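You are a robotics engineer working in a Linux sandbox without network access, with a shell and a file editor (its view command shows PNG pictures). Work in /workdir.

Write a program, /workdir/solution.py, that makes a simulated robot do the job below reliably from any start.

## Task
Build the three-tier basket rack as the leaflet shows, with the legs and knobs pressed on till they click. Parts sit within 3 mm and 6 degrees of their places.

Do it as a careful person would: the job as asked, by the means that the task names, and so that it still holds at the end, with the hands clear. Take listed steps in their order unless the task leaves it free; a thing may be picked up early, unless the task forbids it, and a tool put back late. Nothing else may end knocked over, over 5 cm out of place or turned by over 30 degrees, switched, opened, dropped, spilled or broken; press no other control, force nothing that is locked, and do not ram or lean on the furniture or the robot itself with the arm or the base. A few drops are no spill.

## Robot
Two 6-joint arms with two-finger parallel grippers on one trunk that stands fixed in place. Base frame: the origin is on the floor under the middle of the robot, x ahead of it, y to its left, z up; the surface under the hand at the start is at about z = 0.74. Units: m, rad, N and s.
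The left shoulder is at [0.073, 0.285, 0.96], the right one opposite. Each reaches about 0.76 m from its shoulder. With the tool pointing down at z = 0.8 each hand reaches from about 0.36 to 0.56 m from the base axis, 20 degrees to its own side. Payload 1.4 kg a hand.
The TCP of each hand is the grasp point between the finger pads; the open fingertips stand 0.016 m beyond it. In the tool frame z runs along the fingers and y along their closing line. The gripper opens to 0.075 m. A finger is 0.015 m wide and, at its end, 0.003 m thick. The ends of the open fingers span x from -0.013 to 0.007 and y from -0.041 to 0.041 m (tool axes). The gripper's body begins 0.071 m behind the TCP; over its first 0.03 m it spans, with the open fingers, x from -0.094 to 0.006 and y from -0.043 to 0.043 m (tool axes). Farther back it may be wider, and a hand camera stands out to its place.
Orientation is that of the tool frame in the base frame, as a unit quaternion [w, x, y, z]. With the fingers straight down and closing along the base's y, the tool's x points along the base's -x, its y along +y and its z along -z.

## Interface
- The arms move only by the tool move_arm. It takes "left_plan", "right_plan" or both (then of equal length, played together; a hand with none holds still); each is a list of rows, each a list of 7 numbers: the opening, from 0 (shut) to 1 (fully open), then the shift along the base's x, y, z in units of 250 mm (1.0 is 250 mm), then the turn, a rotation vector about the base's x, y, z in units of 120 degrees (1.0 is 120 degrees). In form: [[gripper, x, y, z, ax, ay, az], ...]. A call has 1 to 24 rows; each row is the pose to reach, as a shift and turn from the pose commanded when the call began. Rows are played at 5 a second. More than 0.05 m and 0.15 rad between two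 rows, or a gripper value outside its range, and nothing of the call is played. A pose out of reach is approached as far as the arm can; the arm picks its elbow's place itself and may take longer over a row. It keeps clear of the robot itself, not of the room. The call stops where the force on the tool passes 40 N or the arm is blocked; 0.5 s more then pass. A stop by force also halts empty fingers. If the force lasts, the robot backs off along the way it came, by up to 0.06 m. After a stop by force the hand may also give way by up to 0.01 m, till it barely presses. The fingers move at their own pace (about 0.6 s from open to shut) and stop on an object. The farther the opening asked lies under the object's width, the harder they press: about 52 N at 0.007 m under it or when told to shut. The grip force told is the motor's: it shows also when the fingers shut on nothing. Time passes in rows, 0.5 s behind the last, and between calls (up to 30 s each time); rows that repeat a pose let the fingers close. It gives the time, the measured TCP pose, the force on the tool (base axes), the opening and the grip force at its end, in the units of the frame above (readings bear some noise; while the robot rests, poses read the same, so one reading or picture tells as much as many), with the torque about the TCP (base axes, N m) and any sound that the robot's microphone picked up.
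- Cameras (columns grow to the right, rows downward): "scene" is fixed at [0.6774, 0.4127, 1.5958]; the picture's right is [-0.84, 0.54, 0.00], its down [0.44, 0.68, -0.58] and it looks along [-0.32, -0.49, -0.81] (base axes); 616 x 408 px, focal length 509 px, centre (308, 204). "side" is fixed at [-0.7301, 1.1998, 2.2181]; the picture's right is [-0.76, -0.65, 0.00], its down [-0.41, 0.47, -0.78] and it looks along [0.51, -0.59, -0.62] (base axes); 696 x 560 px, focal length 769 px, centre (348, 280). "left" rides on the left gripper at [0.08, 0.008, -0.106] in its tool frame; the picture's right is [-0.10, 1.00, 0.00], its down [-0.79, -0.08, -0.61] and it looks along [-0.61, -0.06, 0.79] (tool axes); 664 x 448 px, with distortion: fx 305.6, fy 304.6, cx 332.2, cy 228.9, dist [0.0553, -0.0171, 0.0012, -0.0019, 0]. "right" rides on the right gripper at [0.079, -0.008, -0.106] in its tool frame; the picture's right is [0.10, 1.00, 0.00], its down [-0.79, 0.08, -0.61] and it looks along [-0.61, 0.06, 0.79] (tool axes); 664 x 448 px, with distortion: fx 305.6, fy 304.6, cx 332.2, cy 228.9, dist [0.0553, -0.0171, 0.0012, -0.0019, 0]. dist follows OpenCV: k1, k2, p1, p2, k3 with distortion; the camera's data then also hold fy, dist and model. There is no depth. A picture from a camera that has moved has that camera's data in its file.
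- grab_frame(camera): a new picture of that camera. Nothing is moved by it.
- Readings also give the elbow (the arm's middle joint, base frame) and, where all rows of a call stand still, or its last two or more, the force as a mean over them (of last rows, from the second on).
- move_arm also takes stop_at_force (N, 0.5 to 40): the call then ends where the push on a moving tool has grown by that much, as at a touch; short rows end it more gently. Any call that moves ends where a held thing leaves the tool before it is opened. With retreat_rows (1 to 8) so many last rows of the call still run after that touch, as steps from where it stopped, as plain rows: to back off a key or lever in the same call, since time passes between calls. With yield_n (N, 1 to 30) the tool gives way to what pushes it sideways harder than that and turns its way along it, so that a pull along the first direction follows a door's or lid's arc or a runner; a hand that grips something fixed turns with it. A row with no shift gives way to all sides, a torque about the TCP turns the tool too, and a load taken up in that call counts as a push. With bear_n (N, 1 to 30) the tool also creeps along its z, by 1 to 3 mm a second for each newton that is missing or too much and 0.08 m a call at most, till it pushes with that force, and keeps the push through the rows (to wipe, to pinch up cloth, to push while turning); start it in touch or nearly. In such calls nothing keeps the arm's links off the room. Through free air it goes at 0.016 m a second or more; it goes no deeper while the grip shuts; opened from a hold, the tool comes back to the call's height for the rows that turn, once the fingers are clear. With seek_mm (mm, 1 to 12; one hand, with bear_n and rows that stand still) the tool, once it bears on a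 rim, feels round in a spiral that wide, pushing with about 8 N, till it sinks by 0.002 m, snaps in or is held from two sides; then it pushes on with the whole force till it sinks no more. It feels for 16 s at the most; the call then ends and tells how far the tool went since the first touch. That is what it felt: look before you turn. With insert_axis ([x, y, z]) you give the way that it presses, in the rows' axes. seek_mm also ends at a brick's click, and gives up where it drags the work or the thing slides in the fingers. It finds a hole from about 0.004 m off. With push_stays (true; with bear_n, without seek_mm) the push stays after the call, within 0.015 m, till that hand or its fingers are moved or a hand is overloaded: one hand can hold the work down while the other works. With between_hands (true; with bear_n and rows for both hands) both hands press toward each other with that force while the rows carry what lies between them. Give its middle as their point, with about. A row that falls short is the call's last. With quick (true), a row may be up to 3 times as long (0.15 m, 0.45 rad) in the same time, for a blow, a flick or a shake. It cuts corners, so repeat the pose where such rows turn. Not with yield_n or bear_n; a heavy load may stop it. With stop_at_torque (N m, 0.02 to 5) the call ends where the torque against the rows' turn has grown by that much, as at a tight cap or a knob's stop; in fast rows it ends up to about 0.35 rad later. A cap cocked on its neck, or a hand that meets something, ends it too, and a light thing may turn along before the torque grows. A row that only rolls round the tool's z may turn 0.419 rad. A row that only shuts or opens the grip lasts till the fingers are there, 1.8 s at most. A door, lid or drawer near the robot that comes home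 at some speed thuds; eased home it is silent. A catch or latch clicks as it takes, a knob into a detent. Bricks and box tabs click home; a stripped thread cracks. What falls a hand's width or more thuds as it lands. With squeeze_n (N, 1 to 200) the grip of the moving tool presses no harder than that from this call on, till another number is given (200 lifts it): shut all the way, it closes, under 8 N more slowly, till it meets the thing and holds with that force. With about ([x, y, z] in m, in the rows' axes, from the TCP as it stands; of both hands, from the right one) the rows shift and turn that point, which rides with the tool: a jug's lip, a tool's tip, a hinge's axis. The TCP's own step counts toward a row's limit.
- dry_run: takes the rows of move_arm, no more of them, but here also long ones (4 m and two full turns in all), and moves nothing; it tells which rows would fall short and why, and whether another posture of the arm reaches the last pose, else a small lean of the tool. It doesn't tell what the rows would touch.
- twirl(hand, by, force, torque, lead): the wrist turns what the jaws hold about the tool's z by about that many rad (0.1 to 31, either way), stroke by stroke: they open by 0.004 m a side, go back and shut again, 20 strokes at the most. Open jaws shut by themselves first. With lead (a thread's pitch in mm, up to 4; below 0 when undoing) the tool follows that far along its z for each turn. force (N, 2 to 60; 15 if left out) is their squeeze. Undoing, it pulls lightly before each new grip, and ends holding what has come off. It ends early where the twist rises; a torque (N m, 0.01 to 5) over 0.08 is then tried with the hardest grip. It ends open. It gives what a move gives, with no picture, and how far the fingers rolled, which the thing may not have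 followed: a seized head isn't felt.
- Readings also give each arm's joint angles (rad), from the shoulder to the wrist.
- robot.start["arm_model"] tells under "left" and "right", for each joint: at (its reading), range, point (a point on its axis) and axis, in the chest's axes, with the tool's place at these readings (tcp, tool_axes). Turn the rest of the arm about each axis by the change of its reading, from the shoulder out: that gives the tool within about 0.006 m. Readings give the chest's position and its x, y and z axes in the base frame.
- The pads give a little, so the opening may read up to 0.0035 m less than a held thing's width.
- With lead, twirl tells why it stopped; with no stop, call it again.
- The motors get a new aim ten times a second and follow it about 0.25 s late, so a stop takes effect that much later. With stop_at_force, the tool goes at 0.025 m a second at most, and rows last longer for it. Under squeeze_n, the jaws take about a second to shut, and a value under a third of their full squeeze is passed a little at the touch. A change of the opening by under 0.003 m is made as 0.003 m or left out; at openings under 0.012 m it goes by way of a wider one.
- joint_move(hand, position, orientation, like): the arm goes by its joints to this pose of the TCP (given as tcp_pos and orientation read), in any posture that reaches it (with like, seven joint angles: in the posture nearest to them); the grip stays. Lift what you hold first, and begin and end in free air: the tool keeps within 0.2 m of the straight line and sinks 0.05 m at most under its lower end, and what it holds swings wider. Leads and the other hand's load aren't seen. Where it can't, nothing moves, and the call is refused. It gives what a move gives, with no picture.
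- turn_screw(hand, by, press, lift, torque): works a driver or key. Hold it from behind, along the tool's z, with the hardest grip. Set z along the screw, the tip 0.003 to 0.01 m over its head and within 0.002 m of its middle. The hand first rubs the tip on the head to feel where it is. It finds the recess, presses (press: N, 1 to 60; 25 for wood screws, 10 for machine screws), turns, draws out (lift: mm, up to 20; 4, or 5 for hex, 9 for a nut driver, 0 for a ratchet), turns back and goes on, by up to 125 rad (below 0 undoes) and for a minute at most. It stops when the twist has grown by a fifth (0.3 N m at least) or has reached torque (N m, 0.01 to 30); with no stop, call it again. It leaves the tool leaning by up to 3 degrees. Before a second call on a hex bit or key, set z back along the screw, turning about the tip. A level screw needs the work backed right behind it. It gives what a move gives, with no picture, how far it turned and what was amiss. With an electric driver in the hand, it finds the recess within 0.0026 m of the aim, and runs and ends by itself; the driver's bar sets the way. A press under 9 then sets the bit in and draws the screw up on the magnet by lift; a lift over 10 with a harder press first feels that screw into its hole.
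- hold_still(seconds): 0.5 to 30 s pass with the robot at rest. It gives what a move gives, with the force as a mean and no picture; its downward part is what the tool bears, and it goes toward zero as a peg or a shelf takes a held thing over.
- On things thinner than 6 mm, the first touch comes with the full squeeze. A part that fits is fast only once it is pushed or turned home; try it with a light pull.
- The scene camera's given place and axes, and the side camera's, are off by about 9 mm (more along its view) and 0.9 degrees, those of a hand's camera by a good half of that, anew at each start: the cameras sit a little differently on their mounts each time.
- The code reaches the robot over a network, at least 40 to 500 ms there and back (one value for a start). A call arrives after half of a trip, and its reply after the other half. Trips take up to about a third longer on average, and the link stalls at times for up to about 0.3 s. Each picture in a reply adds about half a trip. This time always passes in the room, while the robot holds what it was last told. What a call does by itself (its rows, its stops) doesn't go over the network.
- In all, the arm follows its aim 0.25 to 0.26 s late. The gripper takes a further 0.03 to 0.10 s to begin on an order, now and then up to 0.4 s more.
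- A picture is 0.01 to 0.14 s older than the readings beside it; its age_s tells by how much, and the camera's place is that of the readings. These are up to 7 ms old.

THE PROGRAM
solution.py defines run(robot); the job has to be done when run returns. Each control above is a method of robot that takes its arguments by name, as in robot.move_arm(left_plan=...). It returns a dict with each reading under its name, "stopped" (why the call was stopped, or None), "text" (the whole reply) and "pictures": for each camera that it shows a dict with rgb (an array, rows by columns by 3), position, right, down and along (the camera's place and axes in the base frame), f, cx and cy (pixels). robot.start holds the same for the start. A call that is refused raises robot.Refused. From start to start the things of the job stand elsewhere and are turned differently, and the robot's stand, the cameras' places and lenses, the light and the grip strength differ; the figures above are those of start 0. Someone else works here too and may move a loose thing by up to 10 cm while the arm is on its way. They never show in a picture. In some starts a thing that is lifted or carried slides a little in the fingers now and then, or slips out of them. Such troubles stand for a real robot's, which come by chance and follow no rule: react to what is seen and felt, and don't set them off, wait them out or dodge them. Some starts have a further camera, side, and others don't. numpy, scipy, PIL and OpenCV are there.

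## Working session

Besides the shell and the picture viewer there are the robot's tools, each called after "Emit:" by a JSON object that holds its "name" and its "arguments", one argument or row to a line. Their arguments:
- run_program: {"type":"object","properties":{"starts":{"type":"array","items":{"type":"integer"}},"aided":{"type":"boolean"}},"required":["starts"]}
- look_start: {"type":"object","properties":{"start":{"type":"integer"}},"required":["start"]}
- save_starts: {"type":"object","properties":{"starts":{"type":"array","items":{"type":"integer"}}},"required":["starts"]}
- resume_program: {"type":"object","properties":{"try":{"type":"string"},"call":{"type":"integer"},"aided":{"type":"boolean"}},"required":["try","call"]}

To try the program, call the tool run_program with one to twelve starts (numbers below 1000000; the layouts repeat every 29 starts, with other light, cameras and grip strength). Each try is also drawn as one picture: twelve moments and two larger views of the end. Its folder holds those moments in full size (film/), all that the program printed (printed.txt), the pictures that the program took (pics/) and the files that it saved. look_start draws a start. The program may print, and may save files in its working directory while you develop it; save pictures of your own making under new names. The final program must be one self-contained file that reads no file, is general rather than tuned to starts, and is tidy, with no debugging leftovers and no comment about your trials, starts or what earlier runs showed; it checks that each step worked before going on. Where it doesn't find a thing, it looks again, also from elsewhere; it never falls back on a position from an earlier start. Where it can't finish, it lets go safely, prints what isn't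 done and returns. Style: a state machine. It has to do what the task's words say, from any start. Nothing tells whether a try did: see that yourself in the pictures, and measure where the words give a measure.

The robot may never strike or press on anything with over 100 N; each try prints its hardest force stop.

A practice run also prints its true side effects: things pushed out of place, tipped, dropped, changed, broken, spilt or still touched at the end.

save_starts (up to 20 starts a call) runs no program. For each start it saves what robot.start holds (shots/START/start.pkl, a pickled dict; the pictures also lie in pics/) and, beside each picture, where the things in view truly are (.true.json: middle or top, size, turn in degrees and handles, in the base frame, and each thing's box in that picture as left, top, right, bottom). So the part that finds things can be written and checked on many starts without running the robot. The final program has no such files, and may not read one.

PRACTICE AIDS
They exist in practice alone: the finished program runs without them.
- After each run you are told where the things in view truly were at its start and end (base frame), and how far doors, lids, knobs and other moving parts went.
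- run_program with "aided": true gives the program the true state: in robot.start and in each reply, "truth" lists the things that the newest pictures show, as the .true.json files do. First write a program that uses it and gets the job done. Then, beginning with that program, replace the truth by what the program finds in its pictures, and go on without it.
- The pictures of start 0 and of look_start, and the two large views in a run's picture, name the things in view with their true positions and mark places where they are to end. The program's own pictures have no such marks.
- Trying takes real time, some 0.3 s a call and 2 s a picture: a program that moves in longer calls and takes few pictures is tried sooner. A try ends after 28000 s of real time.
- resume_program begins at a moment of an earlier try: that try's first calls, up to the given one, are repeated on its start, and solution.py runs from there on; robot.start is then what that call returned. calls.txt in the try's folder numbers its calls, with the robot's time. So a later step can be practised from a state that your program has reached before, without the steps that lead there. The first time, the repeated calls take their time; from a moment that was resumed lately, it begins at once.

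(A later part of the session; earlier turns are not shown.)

View /workdir/tmp/a.png

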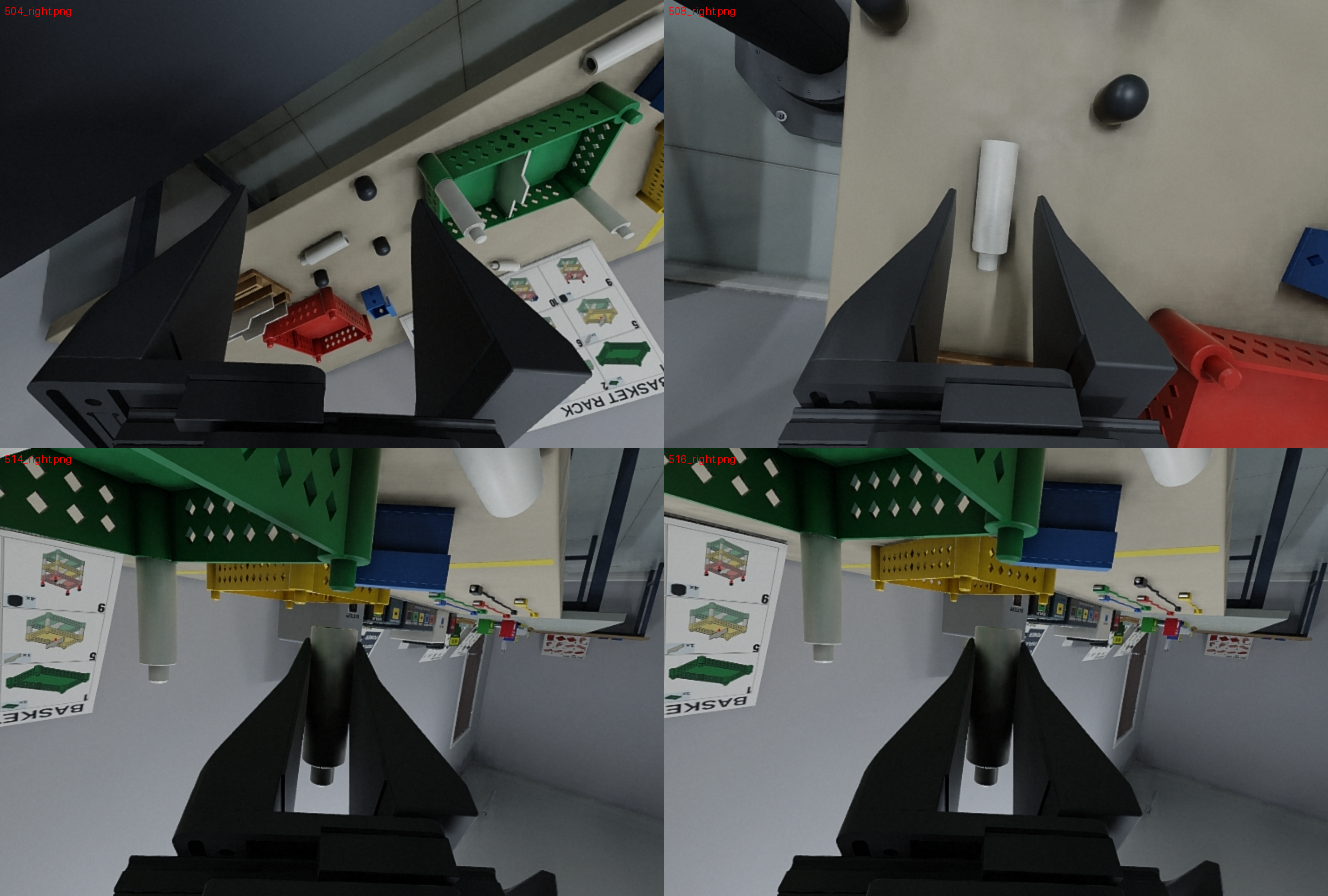

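```bash
cd /workdir && cat src/i_plan.py
```

```text
# ---------------------------------------------------------------- planning

STANDOFF = 0.045
CAMERA = np.array([0.08, 0, -0.106])
RANDOM = np.random.default_rng(1)


class Stance:
    """An arm with a grasp on a part: the part's pose, the arm's angles, how much this is disliked, the part or seat
    that it is at, angles that it passes on its way in and out, and points that what it moves will pass."""

    def __init__(self, arm, grasp, place, q, cost, sweep=()):
        self.arm, self.grasp, self.place, self.q, self.cost = arm, grasp, place, q, cost
        self.tool = place @ grasp.tool
        self.at, self.sweep, self.swept = None, np.array([q, *sweep]), NO_LOAD

    def balls(self):
        centres, radii = self.arm.balls(self.sweep, self.grasp.opening)
        return np.vstack([*centres, self.swept]), np.append(np.tile(radii, len(centres)), np.zeros(len(self.swept)))

    def clearance(self, shape, place):
        centres, radii = self.balls()
        return (shape.distance(apply(inv(place), centres)) - radii).min()


class Stroke(Stance):
    """The shut fingers come down on the far side of a part and rake it nearer. The tool goes through four poses."""

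    def __init__(self, arm, part, tools, sweep, cost):
        super().__init__(arm, Grasp(inv(part.world()) @ tools[1], 0, 0), part.world(), sweep[1], cost, sweep)
        self.tools = tools
        self.swept = apply(pose(tools[2, :3, 3] - tools[1, :3, 3] + 5 * MM * EZ) @ part.world(), part.kind.skin)


class Drag(Stance):
    """The fingers pinch a wall of the rack's top basket and slide the whole rack over the bench."""

    def __init__(self, take, shift, end, cost):
        super().__init__(take.arm, take.grasp, take.place, take.q, take.cost + cost, [*take.sweep, end])
        self.at, self.shift = take.at, shift
        rim = apply(take.at.chain()[-1].world(), BASKET.skin * [1.04, 1.06, 0]) + 0.01 * EZ
        self.swept = np.vstack([rim + share * shift for share in np.linspace(0.25, 1, 7)])


class Plan:
    """How a part gets to a goal: taken up, perhaps given to the other hand and received there, and put in place.
    A plan with no put is a stroke or a drag."""

    def __init__(self, take, put=None, give=None, receive=None):
        self.take, self.put, self.give, self.receive = take, put, give, receive
        self.cost = take.cost + (put.cost if put else 0) + (1.5 + give.cost + receive.cost if give else 0)


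def backed(tools, distance):
    return tools @ pose(-distance * EZ)


def raised(tools, height):
    return pose(height * EZ) @ tools


def strain(q, slack):
    """How much a posture is disliked."""
    return 0.04 / np.maximum(slack, 0.02) + 0.15 * q[..., 4] ** 2 + 0.04 * q[..., 5] ** 2


class Planner:
    """Finds stances, hand-overs and routes at which the arms are clear of the world and of each other."""

    def __init__(self, world):
        self.world = world
        self.pairs = {}

    def stances(self, arm, grasps, places, rise, skip, mating=False, press=0.0):
        """For each grasp that the arm can take on a part, and raise it with, the best stance. The places are poses of
        the part that look alike. When mating, the camera must see under the part; press is a force to be exerted."""
        tools = places[None] @ np.array([grasp.tool for grasp in grasps])[:, None]
        which, spin = np.nonzero(tools[..., 2, 2] < -0.45)
        tools = tools[which, spin]
        q, slack = arm.solve(tools)
        ok = slack > 0.1
        which, spin, tools, q, slack = (a[ok] for a in (which, spin, tools, q, slack))
        up, up_slack = arm.solve(raised(tools, rise))
        back, back_slack = arm.solve(backed(tools, STANDOFF))
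        slack = np.minimum(slack, np.minimum(up_slack, back_slack) + 0.06)
        if press:
            slack = np.minimum(slack, arm.slack(q + arm.pushing(q, places[0, :3, 3], -press * EZ)) + 0.1)
        cost = strain(q, slack) + 1.5 * (1 + tools[:, 2, 2]) + np.array([grasp.cost for grasp in grasps])[which]
        if mating:
            sight = unit(tools[:, :3, :3] @ CAMERA + 0.04 * EZ)
            cost += [8, 4, 12] @ np.maximum([sight[:, 2] - 0.8, 0.4 - slack, 0.65 - np.minimum(q, up)[:, 2]], 0)
        order = [k for k in np.argsort(cost) if slack[k] > 0.1]
        queues, best = {}, {}
        for k in order:
            queues.setdefault(which[k], []).append(k)
        parked = arm.other.balls(arm.other.parking, OPEN)
        apart, shut = np.array([(grasp.opening, grasp.width) for grasp in grasps]).T
        for rank in (0, 1, 3, 6, 10):
            chosen = np.array([queue[rank] for j, queue in queues.items() if len(queue) > rank
                               and (j not in best or cost[queue[rank]] + 0.15 < best[j].cost)], int)
            room = np.full(len(chosen), 0.02)
            for angles, openings, spare in ((q, apart, 0), ((2 * q + back) / 3, apart, MM), (back, apart, 6 * MM),
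                                            (up, apart, MM), (q, shut, -MM)):
                ok = room > 1.5 * MM
                if ok.any():
                    balls = arm.balls(angles[chosen[ok]], openings[which[chosen[ok]]])
                    room[ok] = np.minimum(room[ok], self.world.room(*balls, skip, parked, 0.02 + spare) - spare)
            for k, clear in zip(chosen, room):
                total = cost[k] + 1.2 * MM / max(clear, MM) - 0.03
                if clear > 1.5 * MM and total < (best[which[k]].cost if which[k] in best else np.inf):
                    best[which[k]] = Stance(arm, grasps[which[k]], places[spin[k]], q[k], total, (back[k], up[k]))
        return sorted(best.values(), key=lambda stance: stance.cost)

    def strokes(self, arm, part, skip):
        """The strokes with which an arm can rake a part toward its foot. A leg that points at the arm, with its far end
        about out of reach, may be pushed round by its near end."""
        middle = part.middle() * [1, 1, 0]
        outward = (middle - arm.foot) * [1, 1, 0]
        found, along = self.strokes_from(arm, part, middle, unit(outward), skip), part.world()[:3, 2]
        if part.kind is LEG and abs(along @ unit(outward)) > 0.85 and np.linalg.norm(outward) > 0.685:
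            along = along * np.sign(along @ outward)
            for side in (-1, 1):
                for stroke in self.strokes_from(arm, part, middle - 0.018 * along, side * cross(EZ, along), skip):
                    stroke.cost += 1.5 + 0.3 * (side * middle[1] < 0)
                    found.append(stroke)
        return found

    def strokes_from(self, arm, part, point, outward, skip):
        """The strokes that come from a direction and cross a part at a point. Fingers that lie flat can only roll a
        round part, and must stop before their tips have passed its top."""
        top = apply(part.world(), part.shape.corners)[:, 2].max()
        line = np.arange(-part.shape.radius, part.shape.radius, MM)
        depths = part.shape.distance(apply(inv(part.world()), point + (top - 3 * MM) * EZ + line[:, None] * outward))
        ridge = line[depths < max(depths.min(), 0) + MM]
        hollows = [at for at in ridge[0] + [0.012, 0.025, 0.05]
                   if at < ridge[-1] and np.interp(at, line, depths) > 5 * MM]
        beyond, tilt, roll, pull, dip = (grid.ravel() for grid in np.meshgrid(
            hollows + list(ridge[-1] + np.array([2, 5, 9, 13, 18]) * MM), np.arange(20, 67, 3) * DEG,
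            np.array([-100, -90, -70, -35, 0, 35, 70, 90, 100]) * DEG, [0.06, 0.035, 0.016], [0.025, 0.008]))
        azimuth = math.atan2(*(point - arm.foot)[1::-1])
        axes = turns(azimuth, 2) @ turns(math.pi - tilt, 1) @ turns(roll, 2)
        bottoms = gripper_balls(poses(np.zeros(3), axes), 0.0)[..., 2] - HAND[:, 3]
        low = np.maximum(top - dip, TABLE + 4 * MM)
        points = point + beyond[:, None] * outward - 14 * MM * axes[..., 2] * [1, 1, 0]
        points[:, 2] = low - bottoms[:, HAND[:, 2] > 0].min(1)
        lift, back = (top + 0.015 - low)[:, None] * EZ, pull[:, None] * outward
        tools = poses(np.stack([points + lift, points, points - back, points - back + lift], 1), axes[:, None])
        q, slack = arm.solve(tools)
        knuckles = points[:, 2] + bottoms[:, HAND[:, 2] < -0.025].min(1)
        ok = (slack.min(1) > 0.04) & (knuckles > np.maximum(low - 6 * MM, TABLE + 7 * MM))
        if ridge[-1] - ridge[0] < 0.025:
            ok &= (tilt < 52 * DEG) | (pull < 2 * (beyond - ridge.mean()) - 6 * MM)
        ok &= (tilt > 52 * DEG) | (pull > 0.03) & (dip > 0.02)
        cost = (4.5 + 1.5 * tilt + 20 * np.minimum(beyond.max() - beyond, 0.03) - 25 * pull - 20 * dip
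                + 0.3 * strain(q[:, 1], slack.min(1)))
        order = [k for k in np.argsort(cost) if ok[k]]
        parked, found = arm.other.balls(arm.other.parking, OPEN), []
        rack = ([body for body in self.world.parts if body.built] + self.world.ghosts)[:1]
        for k in order[:20] + order[20::len(order) // 30 + 1]:
            stroke = Stroke(arm, part, tools[k], q[k], cost[k])
            if (all(body.shape.distance(apply(inv(body.world()), stroke.swept)).min() > 0.025 for body in rack)
                    and self.world.room(*stroke.balls(), skip, parked) > 2 * MM):
                found.append(stroke)
        return found

    def drags(self, takes, shift, cost, skip):
        """The drags by this shift that start with one of these takes of the rack's top basket."""
        drags, skip = [], skip + [part for part in self.world.parts if part.built]
        for take in takes[:12]:
            q, slack = take.arm.solve(pose(shift) @ np.array([take.tool, backed(take.tool, STANDOFF)]))
            drag = Drag(take, shift, q[0], cost + strain(q, slack).max())
            if slack.min() > 0.1 and self.world.room(*drag.balls(), skip) > 2 * MM:
                drags.append(drag)
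        return sorted(drags, key=lambda drag: drag.cost)

    def connect(self, kind, takes, puts, skip, passing=True):
        """The best plan from any of the takes to any of the puts."""
        direct = [Plan(take, put) for take in takes for put in puts if take.grasp is put.grasp and take.arm is put.arm]
        best = min(direct, key=lambda plan: plan.cost, default=None)
        for arm in self.world.arms if passing else ():
            gives = [take for take in takes if take.arm is arm][:45]
            receives = [put for put in puts if put.arm is not arm][:30]
            if gives and receives:
                best = self.hand_over(kind, gives, receives, skip, best)
        return best

    def meetings(self, kind, first, second):
        """The poses, in the first hand's axes, at which a second hand can take a part from it, and their tightness."""
        if (first, second) not in self.pairs:
            tools = inv(first.tool) @ kind.spins[::3 if kind.fold > 2 else 1] @ second.tool
            room = np.full(len(tools), FAR)
            moments = (0, first.opening, 0), (0, first.width, 0.015), (0.015, first.opening, 0)
            for giver_back, opening, taker_back in moments:
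                ok = room > 3 * MM
                if ok.any():
                    giver = gripper_balls(pose(-giver_back * EZ), opening)
                    taker = gripper_balls(backed(tools[ok], taker_back), second.opening)
                    gaps = ball_room(taker.reshape(-1, 3), giver, HAND[:, 3]).reshape(ok.sum(), -1) - HAND[:, 3]
                    room[ok] = np.minimum(room[ok], gaps.min(1))
            self.pairs[first, second] = [(tool, 4 * MM / clear) for tool, clear in zip(tools, room) if clear > 3 * MM]
        return self.pairs[first, second]

    def offers(self, arm, skip):
        """Tool poses at which an arm may hold something out to the other one, with their angles and costs."""
        n = 2500
        points = RANDOM.uniform([0.27, -0.2, 0.83], [0.46, 0.2, 1.08], (n, 3))
        azimuth = np.arctan2(points[:, 1] - arm.foot[1], points[:, 0] - arm.foot[0])
        tilt, swing, roll = RANDOM.uniform([-10, -50, -105], [85, 50, 105], (n, 3)).T * DEG
        tools = poses(points, turns(azimuth, 2) @ turns(math.pi - tilt, 1) @ turns(swing, 0) @ turns(roll, 2))
        q, slack = arm.solve(tools)
        slack = np.minimum(slack, arm.solve(backed(tools, STANDOFF))[1] + 0.06)
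        cost = strain(q, slack) + 4 * (points[:, 2] - 0.83) + 8 * np.maximum(0.33 - points[:, 0], 0)
        for body in self.world.standing():
            if body.kind is BASKET and body not in skip:
                local = np.abs(apply(inv(body.world()), points))
                cost += 0.7 * ((local[:, 0] < 0.125) & (local[:, 1] < 0.095))
        best = [k for k in np.argsort(cost) if slack[k] > 0.15][:1200]
        ok = self.world.room(*arm.balls(q[best], 0.04), skip) > 0.025
        return tools[best][ok], q[best][ok], cost[best][ok]

    def hand_over(self, kind, takes, puts, skip, best):
        """A plan by way of the other hand, if there is one that beats the best so far."""
        giver, taker = takes[0].arm, puts[0].arm
        pairs = sorted(((take, put) for take in takes for put in puts), key=lambda pair: pair[0].cost + pair[1].cost)
        offers, budget = None, 500
        for take, put in pairs:
            base = take.cost + put.cost + 1.5
            if budget < 0 or (best and base + 1.2 > best.cost):
                break
            for relative, tightness in self.meetings(kind, take.grasp, put.grasp):
                tools, qs, costs = offers = offers or self.offers(giver, skip)
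                budget -= 4 if best else 1
                likely = np.flatnonzero(tools[:, 2, :3] @ relative[:3, 2] < 0.1)
                q, slack = taker.solve(tools[likely] @ relative)
                back, back_slack = taker.solve(backed(tools[likely] @ relative, STANDOFF))
                slack = np.minimum(slack, back_slack + 0.06)
                extra = strain(q, slack) + tightness
                total = np.where(slack > 0.15, base + costs[likely] + extra, np.inf)
                for k in np.argsort(total)[:3]:
                    if total[k] >= (best.cost if best else np.inf):
                        break
                    place = tools[likely[k]] @ inv(take.grasp.tool)
                    holding = giver.balls(qs[likely[k]], take.grasp.width, apply(inv(take.grasp.tool), kind.skin))
                    coming = taker.balls(np.array([q[k], back[k]]), put.grasp.opening)
                    bare = giver.balls(qs[likely[k]], take.grasp.width)
                    if (self.world.room(*holding, skip) > 0.025 and self.world.room(*coming, skip).min() > 0.02
                            and self.world.room(*coming, skip, bare).min() > 3 * MM):
                        received = tools[likely[k]] @ relative @ inv(put.grasp.tool)
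                        best = Plan(take, put, Stance(giver, take.grasp, place, qs[likely[k]], costs[likely[k]]),
                                    Stance(taker, put.grasp, received, q[k], extra[k]))
                        break
        return best

    def lifted(self, arm, q, height):
        """Angles that hold the tool higher, and nearer to the arm's foot if they must."""
        tool = arm.tool(q)
        inward = unit((arm.foot - tool[:3, 3]) * [1, 1, 0])
        for pull in (0, 0.25, 0.5, 1):
            angles, slack = arm.solve(pose(height * (EZ + pull * inward)) @ tool)
            if slack > 0.04:
                return angles
        return q - [0, 2 * height, 0, 0, 0, 0]

    def clearing(self, arm, opening):
        """The arm's angles, or else angles over them, at which the fingers can go to this opening and meet nothing."""
        fingers, openings = HAND[:, 4] != 0, np.linspace(arm.width, opening, 9)
        for q in [arm.q] + [self.lifted(arm, arm.q, height) for height in (0.02, 0.04, 0.08)]:
            if self.world.room(gripper_balls(arm.tool(q), openings)[:, fingers], HAND[fingers, 3]).min() > 7 * MM:
                return q
        return arm.parking

    def route(self, arm, goal, opening, skip=(), margin=0.02):
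        """Angles that lead the arm and its load to the goal with room to spare, or None."""
        start, load = arm.q, arm.load()
        other = arm.other.balls(arm.other.q, arm.other.opening, arm.other.load())
        tips, radii = arm.balls(np.array([start, goal]), opening, load)
        ends = self.world.room(tips, radii, skip, other) - 1.5 * MM

        def clear(corners):
            centres = arm.balls(spaced(corners, 0.03), opening, load)[0]
            gone, left = (np.linalg.norm(centres[:, :8] - tip[:8], axis=2).max(1) for tip in tips)
            needed = np.minimum(margin, np.minimum(ends[0] + 0.15 * gone, ends[1] + 0.15 * left))
            return (self.world.room(centres, radii, skip, other) >= needed).all()

        def exits(q):
            backs = arm.solve(np.array([backed(arm.tool(q), distance) for distance in (0.05, 0.1)]))
            return ([[]] + [[self.lifted(arm, q, height)] for height in (0.04, 0.08, 0.14, 0.22)]
                    + [[self.lifted(arm, q, 0.03), self.lifted(arm, q, height)] for height in (0.1, 0.2)]
                    + [[angles] for angles, slack in zip(*backs) if slack > 0.04])

        outs = [[start] + way for way in exits(start) if not way or clear([start] + way)]
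        ins = [way[::-1] + [goal] for way in exits(goal) if not way or clear(way[::-1] + [goal])]
        options = sorted((a + b for a in outs for b in ins), key=length_of)
        for corners in options[:30]:
            if clear(corners):
                return corners
        corners = self.wander(arm, outs, ins, clear)
        return corners if corners or margin < 0.01 else self.route(arm, goal, opening, skip, 0.008)

    @staticmethod
    def wander(arm, outs, ins, clear):
        """Grow ways at random from both ends of a route till two of them meet, and cut needless corners."""
        ends = np.array([outs[0][0], ins[0][-1], arm.parking])
        low = np.maximum(ends.min(0) - [0.4, 0.6, 0.3, 0.6, 0.4, 0.4], arm.limits[:, 0] + 0.1)
        high = np.minimum(ends.max(0) + 0.4, arm.limits[:, 1] - 0.1)
        trees = [list(outs), [way[::-1] for way in ins]]
        for turn in range(300):
            aim, reached = RANDOM.uniform(low, high), []
            for tree in trees[::(-1) ** turn]:
                way = min(tree, key=lambda way: length_of([way[-1], aim]))
                if not reached:
                    aim = way[-1] + (aim - way[-1]) * min(RANDOM.uniform(0.08, 0.6) / length_of([way[-1], aim]), 1)
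                if abs(aim[4]) > 1.25 or aim[2] < 0.3 or not clear([way[-1], aim]):
                    break
                reached.append(way + [aim])
                tree.append(reached[-1])
            if len(reached) == 2:
                corners = trees[0][-1] + trees[1][-1][-2::-1]
                for k in range(len(corners) - 2, 0, -1):
                    if clear([corners[k - 1], corners[k + 1]]):
                        del corners[k]
                return corners
        return None


LEVERS = np.array([1.0, 1.0, 0.8, 0.55, 0.45, 0.35])


def length_of(corners):
    return np.linalg.norm(np.diff(corners, axis=0) * LEVERS, axis=1).sum()


def spaced(corners, step):
    """Angles along a path of corners, at most a step apart."""
    path = [np.asarray(corners[0])]
    for a, b in zip(corners, corners[1:]):
        n = int(length_of([a, b]) / step) + 1
        path += [a + (b - a) * (k + 1) / n for k in range(n)]
```

```bash
cd /workdir && cat src/j_rig.py | sed -n 1,140p; cat runs/035_start197/pics/514_right.json
```

```text
# ---------------------------------------------------------------- talking to the robot

SHAKE = np.array([9, 25, -22, 24, 16, 14]) * 1e-3
ROW_UNITS = np.array([0.25] * 3 + [120 * DEG] * 3)


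class Trouble(Exception):
    """A step didn't go as planned."""

    def __init__(self, text, arm=None, thing=None):
        super().__init__(text)
        self.arm, self.thing = arm, thing


class Lost(Trouble):
    """The rack isn't where it was."""


class Stopped(Trouble):
    """A move ended early."""


class Slipped(Trouble):
    """A part has left the fingers."""


class Rig:
    """The two arms and the cameras. The joints are springs with friction, so the motors are told to aim beyond where
    a joint should go, and are shaken to rest where it must be exact."""

    def __init__(self, robot):
        self.robot = robot
        self.arms = [Arm(side, robot.start) for side in ("left", "right")]
        self.cameras = {}
        self.tables = {}
        self.clicks = 0
        for arm, other in zip(self.arms, self.arms[::-1]):
            arm.other = other
            picture = robot.start["pictures"][arm.side]
            view = View(picture, inv(arm.reading) @ camera_pose(picture), arm.node)
            Fit([view], {view: [4.5 * MM] * 3 + [0.006] * 3}, arm.fingers(), reach=30)
            arm.mount = view.place

    def play(self, arm, aims, opening=None):
        """Have the motors aim at these angles, one after the other. With the elbow nearly straight, the joints' own
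        friction reads as a great force, so a stop there is believed only when it comes again and again."""
        arm.opening, stops = min(arm.opening if opening is None else opening, OPEN), 0
        rows = self.rows(arm, np.clip(aims, arm.limits[:, 0] + 0.015, arm.limits[:, 1] - 0.015))
        while rows:
            start = arm.commanded(arm.aim)
            steps = [gap(tool, start) for tool in arm.commanded(np.array(rows[:24]))]
            steps = list(itertools.takewhile(lambda step: np.linalg.norm(step[3:]) < 2.0, steps))
            plan = [[float(arm.opening / OPEN)] + (step / ROW_UNITS).tolist() for step in steps]
            try:
                reply = self.robot.move_arm(**{arm.side + "_plan": plan})
            except self.robot.Refused as refusal:
                raise Trouble(f"a move was refused: {refusal}")
            short = re.search(r"(?:stopped in row|out of reach)\D*(\d+)", reply["text"])
            played = min(max(int(short[1]), 1), len(plan)) if short else len(plan)
            arm.aim, rows = rows[played - 1], rows[played - bool(reply["stopped"]):]
            self.hear(reply)
            if reply["stopped"] or short:
                arm.aim, arm.adrift = arm.q, True
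                rows = self.rows(arm, rows)
            self.feel()
            stops += bool(reply["stopped"])
            if reply["stopped"] and (arm.q[2] > 0.45 or stops > 2):
                raise Stopped(f"the {arm.side} arm was stopped: {reply['stopped']}")

    @staticmethod
    def rows(arm, aims):
        """These aims, with more between them wherever a step would be too long for a row."""
        rows, ahead = [arm.aim], list(aims)[::-1]
        while ahead:
            step = gap(arm.commanded(ahead[-1]), arm.commanded(rows[-1]))
            if np.linalg.norm(step[:3]) < 0.048 and np.linalg.norm(step[3:]) < 0.145:
                rows.append(ahead.pop())
            else:
                ahead.append((rows[-1] + ahead[-1]) / 2)
        return rows[1:]

    def feel(self):
        """Check that each hand still has what it took."""
        for arm in self.arms:
            if arm.held and arm.width < 0.4 * arm.grasp.width:
                part, arm.held, arm.sag = arm.held, None, SAG
                raise Slipped(f"the {part.kind.name} has slipped out of the {arm.side} hand", arm, part)

    def hear(self, reply):
        for arm in self.arms:
            arm.read(reply)
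            arm.update()
        self.clicks += sum(str(reply.get("heard")).count(sound) for sound in ("click", "snap"))

    @staticmethod
    def paced(arm, corners):
        """Angles along a path of corners, as far apart as the rows may be, with a soft start and end."""
        path = [corners[0]]
        for a, b in zip(corners, corners[1:]):
            tools = arm.commanded(np.linspace(a, b, 7))
            steps = np.array([gap(*pair) for pair in zip(tools, tools[1:])])
            rows = 6 * (np.linalg.norm(steps.reshape(-1, 2, 3), axis=2) / [0.04, 0.13]).max()
            path += list(np.linspace(a, b, int(rows) + 2)[1:])
        if length_of(path[-2:]) > 0.035:
            path.insert(-1, 0.3 * path[-2] + 0.7 * path[-1])
        if length_of(path[:2]) > 0.035 and arm.held:
            path.insert(1, 0.7 * path[0] + 0.3 * path[1])

    def draw(self, arm, path, shake):
        """Draw the joints along a path against their friction; with shake, end by shaking them to rest."""
        aims, lead = [], np.zeros(6)
        for q, step in zip(path[1:], np.diff(path, axis=0)):
            way = np.clip(step / 0.003, -1, 1)
            lead = way + (1 - np.abs(way)) * lead
            aims.append(q + lead * arm.friction(q))
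        swing = SHAKE + arm.friction(path[-1]) - FRICTION
        aims += [path[-1] + swing * size * (-1) ** k for k, size in enumerate(np.arange(shake, 0.01, -0.125))]
        self.play(arm, np.array(aims + [path[-1]] * (shake > 0)) - arm.sag)

    def move(self, arm, corners, shake=0.0):
        """Go along a path of corners. If the arm is stopped, it goes back a little along the way it came."""
        path = self.paced(arm, [arm.q] + list(corners))
        try:
            self.draw(arm, path, shake)
        except Stopped:
            reached = np.linalg.norm((path - arm.q) * LEVERS, axis=1).argmin()
            way = [q for q in path[:reached + 1][::-1] if length_of([q, arm.q]) < 0.15]
            self.draw(arm, self.paced(arm, [arm.q] + way + [arm.q] * (not way)), 0.5)
            raise
        if shake >= 1:  # DEV
            log("  sag", (arm.q - arm.aim) * 1e3, "miss", arm.jacobian(arm.q)[:3] @ (arm.q - path[-1]) * 1e3)

    def steady(self, arm, q):
        """After a stop the motors' aim is known only roughly. Learn it from where the arm rests when it has been
        shaken; that is exact only with a bent elbow and a light load."""
        for _ in range(3):
            self.move(arm, [q], shake=1.0)
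{"position": [0.317, -0.0215, 0.8072], "right": [-0.8128, 0.5799, -0.0557], "down": [-0.1649, -0.1372, 0.9768], "along": [0.5588, 0.803, 0.2071], "f": 305.6, "cx": 332.2, "cy": 228.9, "fy": 304.6, "dist": [0.0553, -0.0171, 0.0012, -0.0019, 0], "model": "radial", "age_s": 0.02}
```

```bash
cd /workdir && cat src/d_vision.py
```

```text
# ---------------------------------------------------------------- vision

class Node:
    """A pose, given in its parent's axes or, without a parent, in the base frame."""

    def __init__(self, place, parent=None):
        self.place, self.parent = place, parent

    def world(self):
        return self.place if self.parent is None else self.parent.world() @ self.place

    def chain(self):
        return [self] + (self.parent.chain() if self.parent else [])

    def attach(self, parent):
        world = self.world()
        self.place, self.parent = world if parent is None else inv(parent.world()) @ world, parent


class Body(Node):
    """A shape of one colour at a pose."""

    def __init__(self, shape, colour, place, parent=None):
        super().__init__(place, parent)
        self.shape, self.colour = shape, colour


def sample(image, pixels):
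    pixels = pixels.astype(np.float32)
    return cv2.remap(image, pixels[..., 0], pixels[..., 1], cv2.INTER_LINEAR, borderMode=cv2.BORDER_REPLICATE)


def disc(radius):
    return cv2.getStructuringElement(cv2.MORPH_ELLIPSE, (2 * radius + 1, 2 * radius + 1))


def camera_pose(picture):
    axes = np.array([picture["right"], picture["down"], picture["along"]]).T
    return pose(picture["position"], Rotation.from_matrix(axes).as_matrix())


class View(Node):
    """One picture with its camera's pose and lens."""

    def __init__(self, picture, place, parent=None):
        super().__init__(place, parent)
        self.rgb = np.asarray(picture["rgb"], np.float32)
        self.height, self.width = self.rgb.shape[:2]
        self.focus = np.array([picture["f"], picture.get("fy", picture["f"])])
        self.centre = np.array([picture["cx"], picture["cy"]]) - 0.5
        self.lens = np.array(picture.get("dist", np.zeros(5)))
        self.open = np.ones((self.height, self.width), np.float32)
        self.table = np.array([150.0, 147.0, 128.0], np.float32)
        self.maps = {}

    def project(self, points):
        """Pixels of points given in the camera's axes."""
        z = np.maximum(points[..., 2], 1e-3)
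        x, y = np.clip(points[..., 0] / z, -1.6, 1.6), np.clip(points[..., 1] / z, -1.6, 1.6)
        k1, k2, p1, p2, _ = self.lens
        r2 = x * x + y * y
        k = 1 + k1 * r2 + k2 * r2 * r2
        return np.stack([x * k + 2 * p1 * x * y + p2 * (r2 + 2 * x * x),
                         y * k + p1 * (r2 + 2 * y * y) + 2 * p2 * x * y], -1) * self.focus + self.centre

    def ray(self, pixel):
        """The direction, in the base frame, in which a pixel looks."""
        d = np.append((pixel - self.centre) / self.focus, 1.0)
        for _ in range(4):
            d[:2] += (pixel - self.project(d)) / self.focus
        return self.world()[:3, :3] @ d

    def shown(self, points):
        """Pixels of points given in the camera's axes, and which of them lie in the free part of the picture."""
        pixels = self.project(points)
        ok = (points[..., 2] > 0.015) & (pixels > 3).all(-1) & (pixels < [self.width - 4, self.height - 4]).all(-1)
        at = pixels[ok].round().astype(int)
        ok[ok] = self.open[at[:, 1], at[:, 0]] > 0
        return pixels, ok

    def silhouette(self, shape, place, scale=1.0, origin=(0, 0), size=None):
        """The mask that a shape at a pose in the base frame covers, in a scaled window of the picture."""
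        mask = np.zeros(size or (self.height, self.width), np.uint8)
        points = apply(inv(self.world()) @ place, shape.corners)
        pixels = ((self.project(points) - origin + 0.5) * scale - 0.5) * 16
        start = 0
        for piece in shape.pieces:
            part = slice(start, start + len(piece))
            start += len(piece)
            if points[part, 2].max() > 0.015:
                cv2.fillConvexPoly(mask, cv2.convexHull(pixels[part].astype(np.int32)), 1, cv2.LINE_8, 4)
        return mask

    def cover(self, bodies, margin):
        """Leave out what these bodies hide."""
        for body in bodies:
            self.open[cv2.dilate(self.silhouette(body.shape, body.world()), disc(margin)) > 0] = 0

    def cover_balls(self, centres, radii):
        for centre, radius in zip(apply(inv(self.world()), centres), radii):
            sin = min(radius / np.linalg.norm(centre), 0.99)
            rim = ring(0, 0, math.sqrt(1 - sin * sin), sin) @ turn_onto(EZ, centre).T
            if rim[:, 2].max() > 0.5:
                cv2.fillConvexPoly(self.open, cv2.convexHull(self.project(rim).astype(np.int32)), 0)

    def point_at(self, pixel, z):
        """Where a pixel's ray meets the level z, or None."""
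        eye, ray = self.world()[:3, 3], self.ray(np.asarray(pixel, float))
        return eye + ray * (z - eye[2]) / ray[2] if ray[2] * (z - eye[2]) > 1e-3 else None

    def table_colour(self):
        """The most common colour where the bench should be, or None if too little of it shows."""
        x, y = np.meshgrid(np.arange(0.26, 0.62, 0.005), np.arange(-0.5, 0.4, 0.005))
        grid = np.stack([x.ravel(), y.ravel(), np.full(x.size, TABLE)], 1)
        pixels, ok = self.shown(apply(inv(self.world()), grid))
        if ok.sum() < 800:
            return None
        colours = np.log(sample(cv2.GaussianBlur(self.rgb, (0, 0), 1), pixels[ok][None])[0] + 3)
        hues = colours - colours.mean(1, keepdims=True)
        hue = np.array([0.05, 0.04, -0.09])
        for limit in (0.15, 0.08, 0.04, 0.03):
            near = np.linalg.norm(hues - hue, axis=1) < limit
            if near.sum() < 300:
                return None
            hue = np.median(hues[near], 0)
        return np.exp(np.median(colours[near], 0)) - 3

    def channels(self):
        """Light, blueness and redness, all 0 for the bench's colour, and the first two for the bench nearby."""
        if "channels" not in self.maps:
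            r, g, b = cv2.split(np.log(cv2.GaussianBlur(self.rgb, (0, 0), 0.8) / self.table + 0.06) - 0.058)
            light, blue, red = (r + g + b) / 3, b - (r + g) / 2, r - g
            small = [cv2.resize(c, None, fx=0.25, fy=0.25, interpolation=cv2.INTER_AREA)
                     for c in (light, blue, red, self.open)]
            local = [np.zeros_like(small[0])] * 2
            for limit in (0.045, 0.03, 0.022):
                bench = ((np.abs(small[1] - local[1]) < limit) & (np.abs(small[2]) < 0.04) & (small[3] > 0.9)
                         & (np.abs(small[0] - local[0]) < 8 * limit)).astype(np.float32)
                weight = cv2.GaussianBlur(bench, (0, 0), 6) + 0.02
                local = [cv2.GaussianBlur(c * bench, (0, 0), 6) / weight for c in small[:2]]
            self.maps["channels"] = [light, blue, red] + [cv2.resize(c, (self.width, self.height)) for c in local]
        return self.maps["channels"]

    def likeness(self, colour):
        """For each pixel, from -1 to 1, how much it looks like that colour; 0 where it is covered."""
        if colour not in self.maps:
            light, blue, red, local_light, local_blue = self.channels()
            tests = COLOURS[colour](light, blue, red, light - local_light, blue - local_blue)
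            like = np.clip(np.minimum.reduce(tests), -1, 1)
            if colour in HOLED:
                _, labels, stats, _ = cv2.connectedComponentsWithStats((like < 0.3).astype(np.uint8), connectivity=4)
                like[(stats[:, 4] < 150)[labels]] = 1
            self.maps[colour] = like
        return self.maps[colour] * self.open

    def edge_field(self):
        """For each pixel, the way that an edge nearby runs: its strength times cosine and sine of twice its angle."""
        smooth = cv2.GaussianBlur(self.rgb, (0, 0), 0.7)
        gx, gy = (cv2.Sobel(smooth, cv2.CV_32F, *order) / 8 for order in ((1, 0), (0, 1)))
        field = np.dstack([(gx * gx - gy * gy).sum(2), 2 * (gx * gy).sum(2)])
        return cv2.GaussianBlur(field * (self.open / (np.linalg.norm(field, axis=2) + 50))[..., None], (0, 0), 1.2)

    def scan(self, bodies, others, node, nudges, spread):
        """Move the node that the bodies ride on by the likely nudge that lays most of their edges on the picture's."""
        outlines = [self.outline(body, others) for body in bodies]
        points = np.vstack([apply(inv(node.world()) @ body.world(), o[0]) for body, o in zip(bodies, outlines)])
        every = len(points) // 400 + 1
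        points, (nx, ny) = points[::every], np.vstack([o[2] for o in outlines])[::every].T
        if len(points):
            axes = Rotation.from_rotvec(nudges[:, 3:]).as_matrix() @ node.place[:3, :3]
            places = poses(node.place[:3, 3] + nudges[:, :3], axes)
            cameras = inv(self.world()) @ node.world() @ inv(node.place) @ places
            field, ways, scores = self.edge_field(), np.stack([nx * nx - ny * ny, 2 * nx * ny], 1), []
            for chunk in np.array_split(cameras, len(cameras) // 1000 + 1):
                pixels = self.project(points @ np.swapaxes(chunk[:, :3, :3], 1, 2) + chunk[:, None, :3, 3])
                scores.append((sample(field, pixels) * ways).sum(2).mean(1))
            node.place = places[(np.concatenate(scores) - 0.02 * np.log1p(((nudges / spread) ** 2).sum(1))).argmax()]

    def may_hide(self, body, behind):
        a, b = (apply(x.world(), x.shape.middle) - self.world()[:3, 3] for x in (body, behind))
        halves = [math.asin(min(x.shape.radius / math.sqrt(v @ v), 1)) for x, v in ((body, a), (behind, b))]
        return a @ b > math.cos(sum(halves)) * math.sqrt((a @ a) * (b @ b))

    def unhidden(self, body, points, others):
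        """Which points, given in a body's axes, none of the others hides."""
        eye, ok = apply(inv(body.world()), self.world()[:3, 3]), np.ones(len(points), bool)
        for other in others:
            if other is not body and self.may_hide(other, body):
                into = inv(other.world()) @ body.world()
                ok &= other.shape.hit(apply(into, eye), (points - eye) @ into[:3, :3].T) > 1
        return ok

    def outline(self, body, others):
        """The body's visible edge points: in its own axes, as pixels, their outward normals, and which are outline."""
        relative = inv(self.world()) @ body.world()
        eye = inv(relative)[:3, 3]
        points, tangents = body.shape.in_sight(eye)
        ok = self.shown(apply(relative, points))[1]
        points, tangents = points[ok], tangents[ok]
        rays = points - eye
        aside = unit(cross(rays, tangents)) * (1.5 / self.focus[0] * np.linalg.norm(rays, axis=1))[:, None]
        free, free_back = np.isinf(body.shape.hit(eye, rays + aside)), np.isinf(body.shape.hit(eye, rays - aside))
        aside[free_back] *= -1
        ok = self.unhidden(body, np.vstack([points - 1.5 * aside, points + 1.5 * aside]), others).reshape(2, -1).all(0)
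        points, tangents, aside = points[ok], tangents[ok], aside[ok]
        pixels = self.project(apply(relative, points))
        normals = unit(self.project(apply(relative, points + 1e-4 * tangents)) - pixels)[:, ::-1] * [-1, 1]
        normals *= np.sign((normals * (self.project(apply(relative, points + aside)) - pixels)).sum(1))[:, None]
        return points, pixels, normals, (free ^ free_back)[ok]

    def colour_edges(self, colour, pixels, normals, reach):
        """Along each normal: how far out the colour ends, and a weight."""
        steps = np.arange(-reach - 4.0, reach + 4.1)
        line = pixels[:, None] + normals[:, None] * steps[:, None]
        inside = (line > 0).all(-1) & (line < [self.width - 1, self.height - 1]).all(-1)
        total = np.cumsum(sample(self.likeness(colour), line) * inside, 1)
        score = np.minimum(total[:, 4:-4] - total[:, :-8], total[:, 4:-4] - total[:, 8:]) / 4
        steps = steps[4:-4] + 0.5
        best = (score - 0.3 * np.abs(steps) / reach).argmax(1)
        return steps[best], 1.0 * (score[np.arange(len(best)), best] > 0.3)

    def sharp_edges(self, pixels, normals, reach):
        """Along each normal: how far out the strongest nearby edge lies, and a weight."""
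        steps = np.arange(-reach - 1, reach + 1.1, 0.5)
        line = pixels[:, None] + normals[:, None] * steps[:, None]
        along = (normals[:, ::-1] * [-1, 1])[:, None]
        colours = sum(sample(self.rgb, line + k * along) for k in (-1, 0, 1)) / 3
        slope, steps = np.linalg.norm(colours[:, 2:] - colours[:, :-2], axis=2), steps[1:-1]
        peak = (slope[:, 1:-1] >= slope[:, 2:]) & (slope[:, 1:-1] > slope[:, :-2])
        best = (slope[:, 1:-1] * peak * np.exp(-0.5 * (steps[1:-1] / reach) ** 2)).argmax(1)
        rows = np.arange(len(best))
        before, top, after = (slope[rows, best + k] for k in range(3))
        shift = np.clip(0.25 * (before - after) / np.minimum(before - 2 * top + after, -1e-6), -0.5, 0.5)
        return steps[best + 1] + shift, np.clip(top / 30, 0, 1) * (peak[rows, best] & (top > 8))


class Match:
    """A body's edges in one view, and where the picture has them."""

    def __init__(self, view, body, others, coarse):
        self.view, self.body, self.coarse = view, body, coarse
        self.points, _, self.normals, self.outer = view.outline(body, others)
        if coarse:
            self.points, self.normals, self.outer = (a[self.outer] for a in (self.points, self.normals, self.outer))
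        self.found = self.weights = None

    def in_camera(self):
        return apply(inv(self.view.world()) @ self.body.world(), self.points)

    def search(self, reach):
        pixels = self.view.project(self.in_camera())
        if self.coarse:
            offsets, weights = self.view.colour_edges(self.body.colour, pixels, self.normals, reach)
        else:
            offsets, weights = self.view.sharp_edges(pixels, self.normals, reach)
        self.found, self.weights = pixels + self.normals * offsets[:, None], weights * np.where(self.outer, 1, 0.5)

    def errors(self):
        return ((self.found - self.view.project(self.in_camera())) * self.normals).sum(1)

    def slopes(self, free):
        """How each edge point moves along its normal with a nudge of each free node."""
        seen, world = self.in_camera(), apply(self.body.world(), self.points)
        pull = np.c_[self.normals, -(self.normals * seen[:, :2]).sum(1) / seen[:, 2]]
        pull = (pull * (self.view.focus[0] / seen[:, 2:])) @ self.view.world()[:3, :3].T
        slopes = np.zeros((len(seen), len(free), 6))
        for k, node in enumerate(free):
            sign = (node in self.body.chain()) - (node in self.view.chain())
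            if sign:
                axes = node.parent.world()[:3, :3] if node.parent else np.eye(3)
                slopes[:, k] = sign * np.c_[pull @ axes, cross(world - node.world()[:3, 3], pull) @ axes]
        return slopes.reshape(len(seen), -1)


class Fit:
    """Moves the free nodes ({node: six standard deviations}) till the bodies' edges lie on the pictures' edges."""

    def __init__(self, views, free, bodies, others=(), reach=8):
        self.free, self.priors = list(free), [node.place for node in free]
        self.stiffness = 1 / np.concatenate([np.asarray(free[node], float) for node in free]) ** 2
        self.information = np.diag(self.stiffness)
        stages = [(r, r) for r in (30, 20, 12, 7, 4) if r <= reach] + [(2.5, 2), (1.5, 1.5)]
        for stage in stages:
            self.matches = [Match(view, body, list(bodies) + list(others), stage[0] > 3)
                            for view in views for body in bodies]
            self.matches = [m for m in self.matches if len(m.points)]
            for r in stage:
                for match in self.matches:
                    match.search(r)
                for share in (0.8, 0.6, 0.5) if r > 3 else (0.5, 0.4, 0.3):
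                    self.step(r * share, 1 / max(r / 2, 1) ** 2)

    def step(self, scale, trust):
        self.information = np.diag(self.stiffness)
        push = -self.stiffness * np.concatenate([gap(n.place, p) for n, p in zip(self.free, self.priors)])
        for match in self.matches:
            errors, slopes = match.errors(), match.slopes(self.free)
            weights = trust * match.weights / (1 + (errors / scale) ** 2) ** 2
            self.information += slopes.T @ (slopes * weights[:, None])
            push += slopes.T @ (weights * errors)
        for node, d in zip(self.free, np.linalg.solve(self.information, push).reshape(-1, 6)):
            node.place = nudge(node.place, d)

    def spread(self, node):
        """The covariance of a free node's pose."""
        k = 6 * self.free.index(node)
        return np.linalg.inv(self.information)[k:k + 6, k:k + 6]
```

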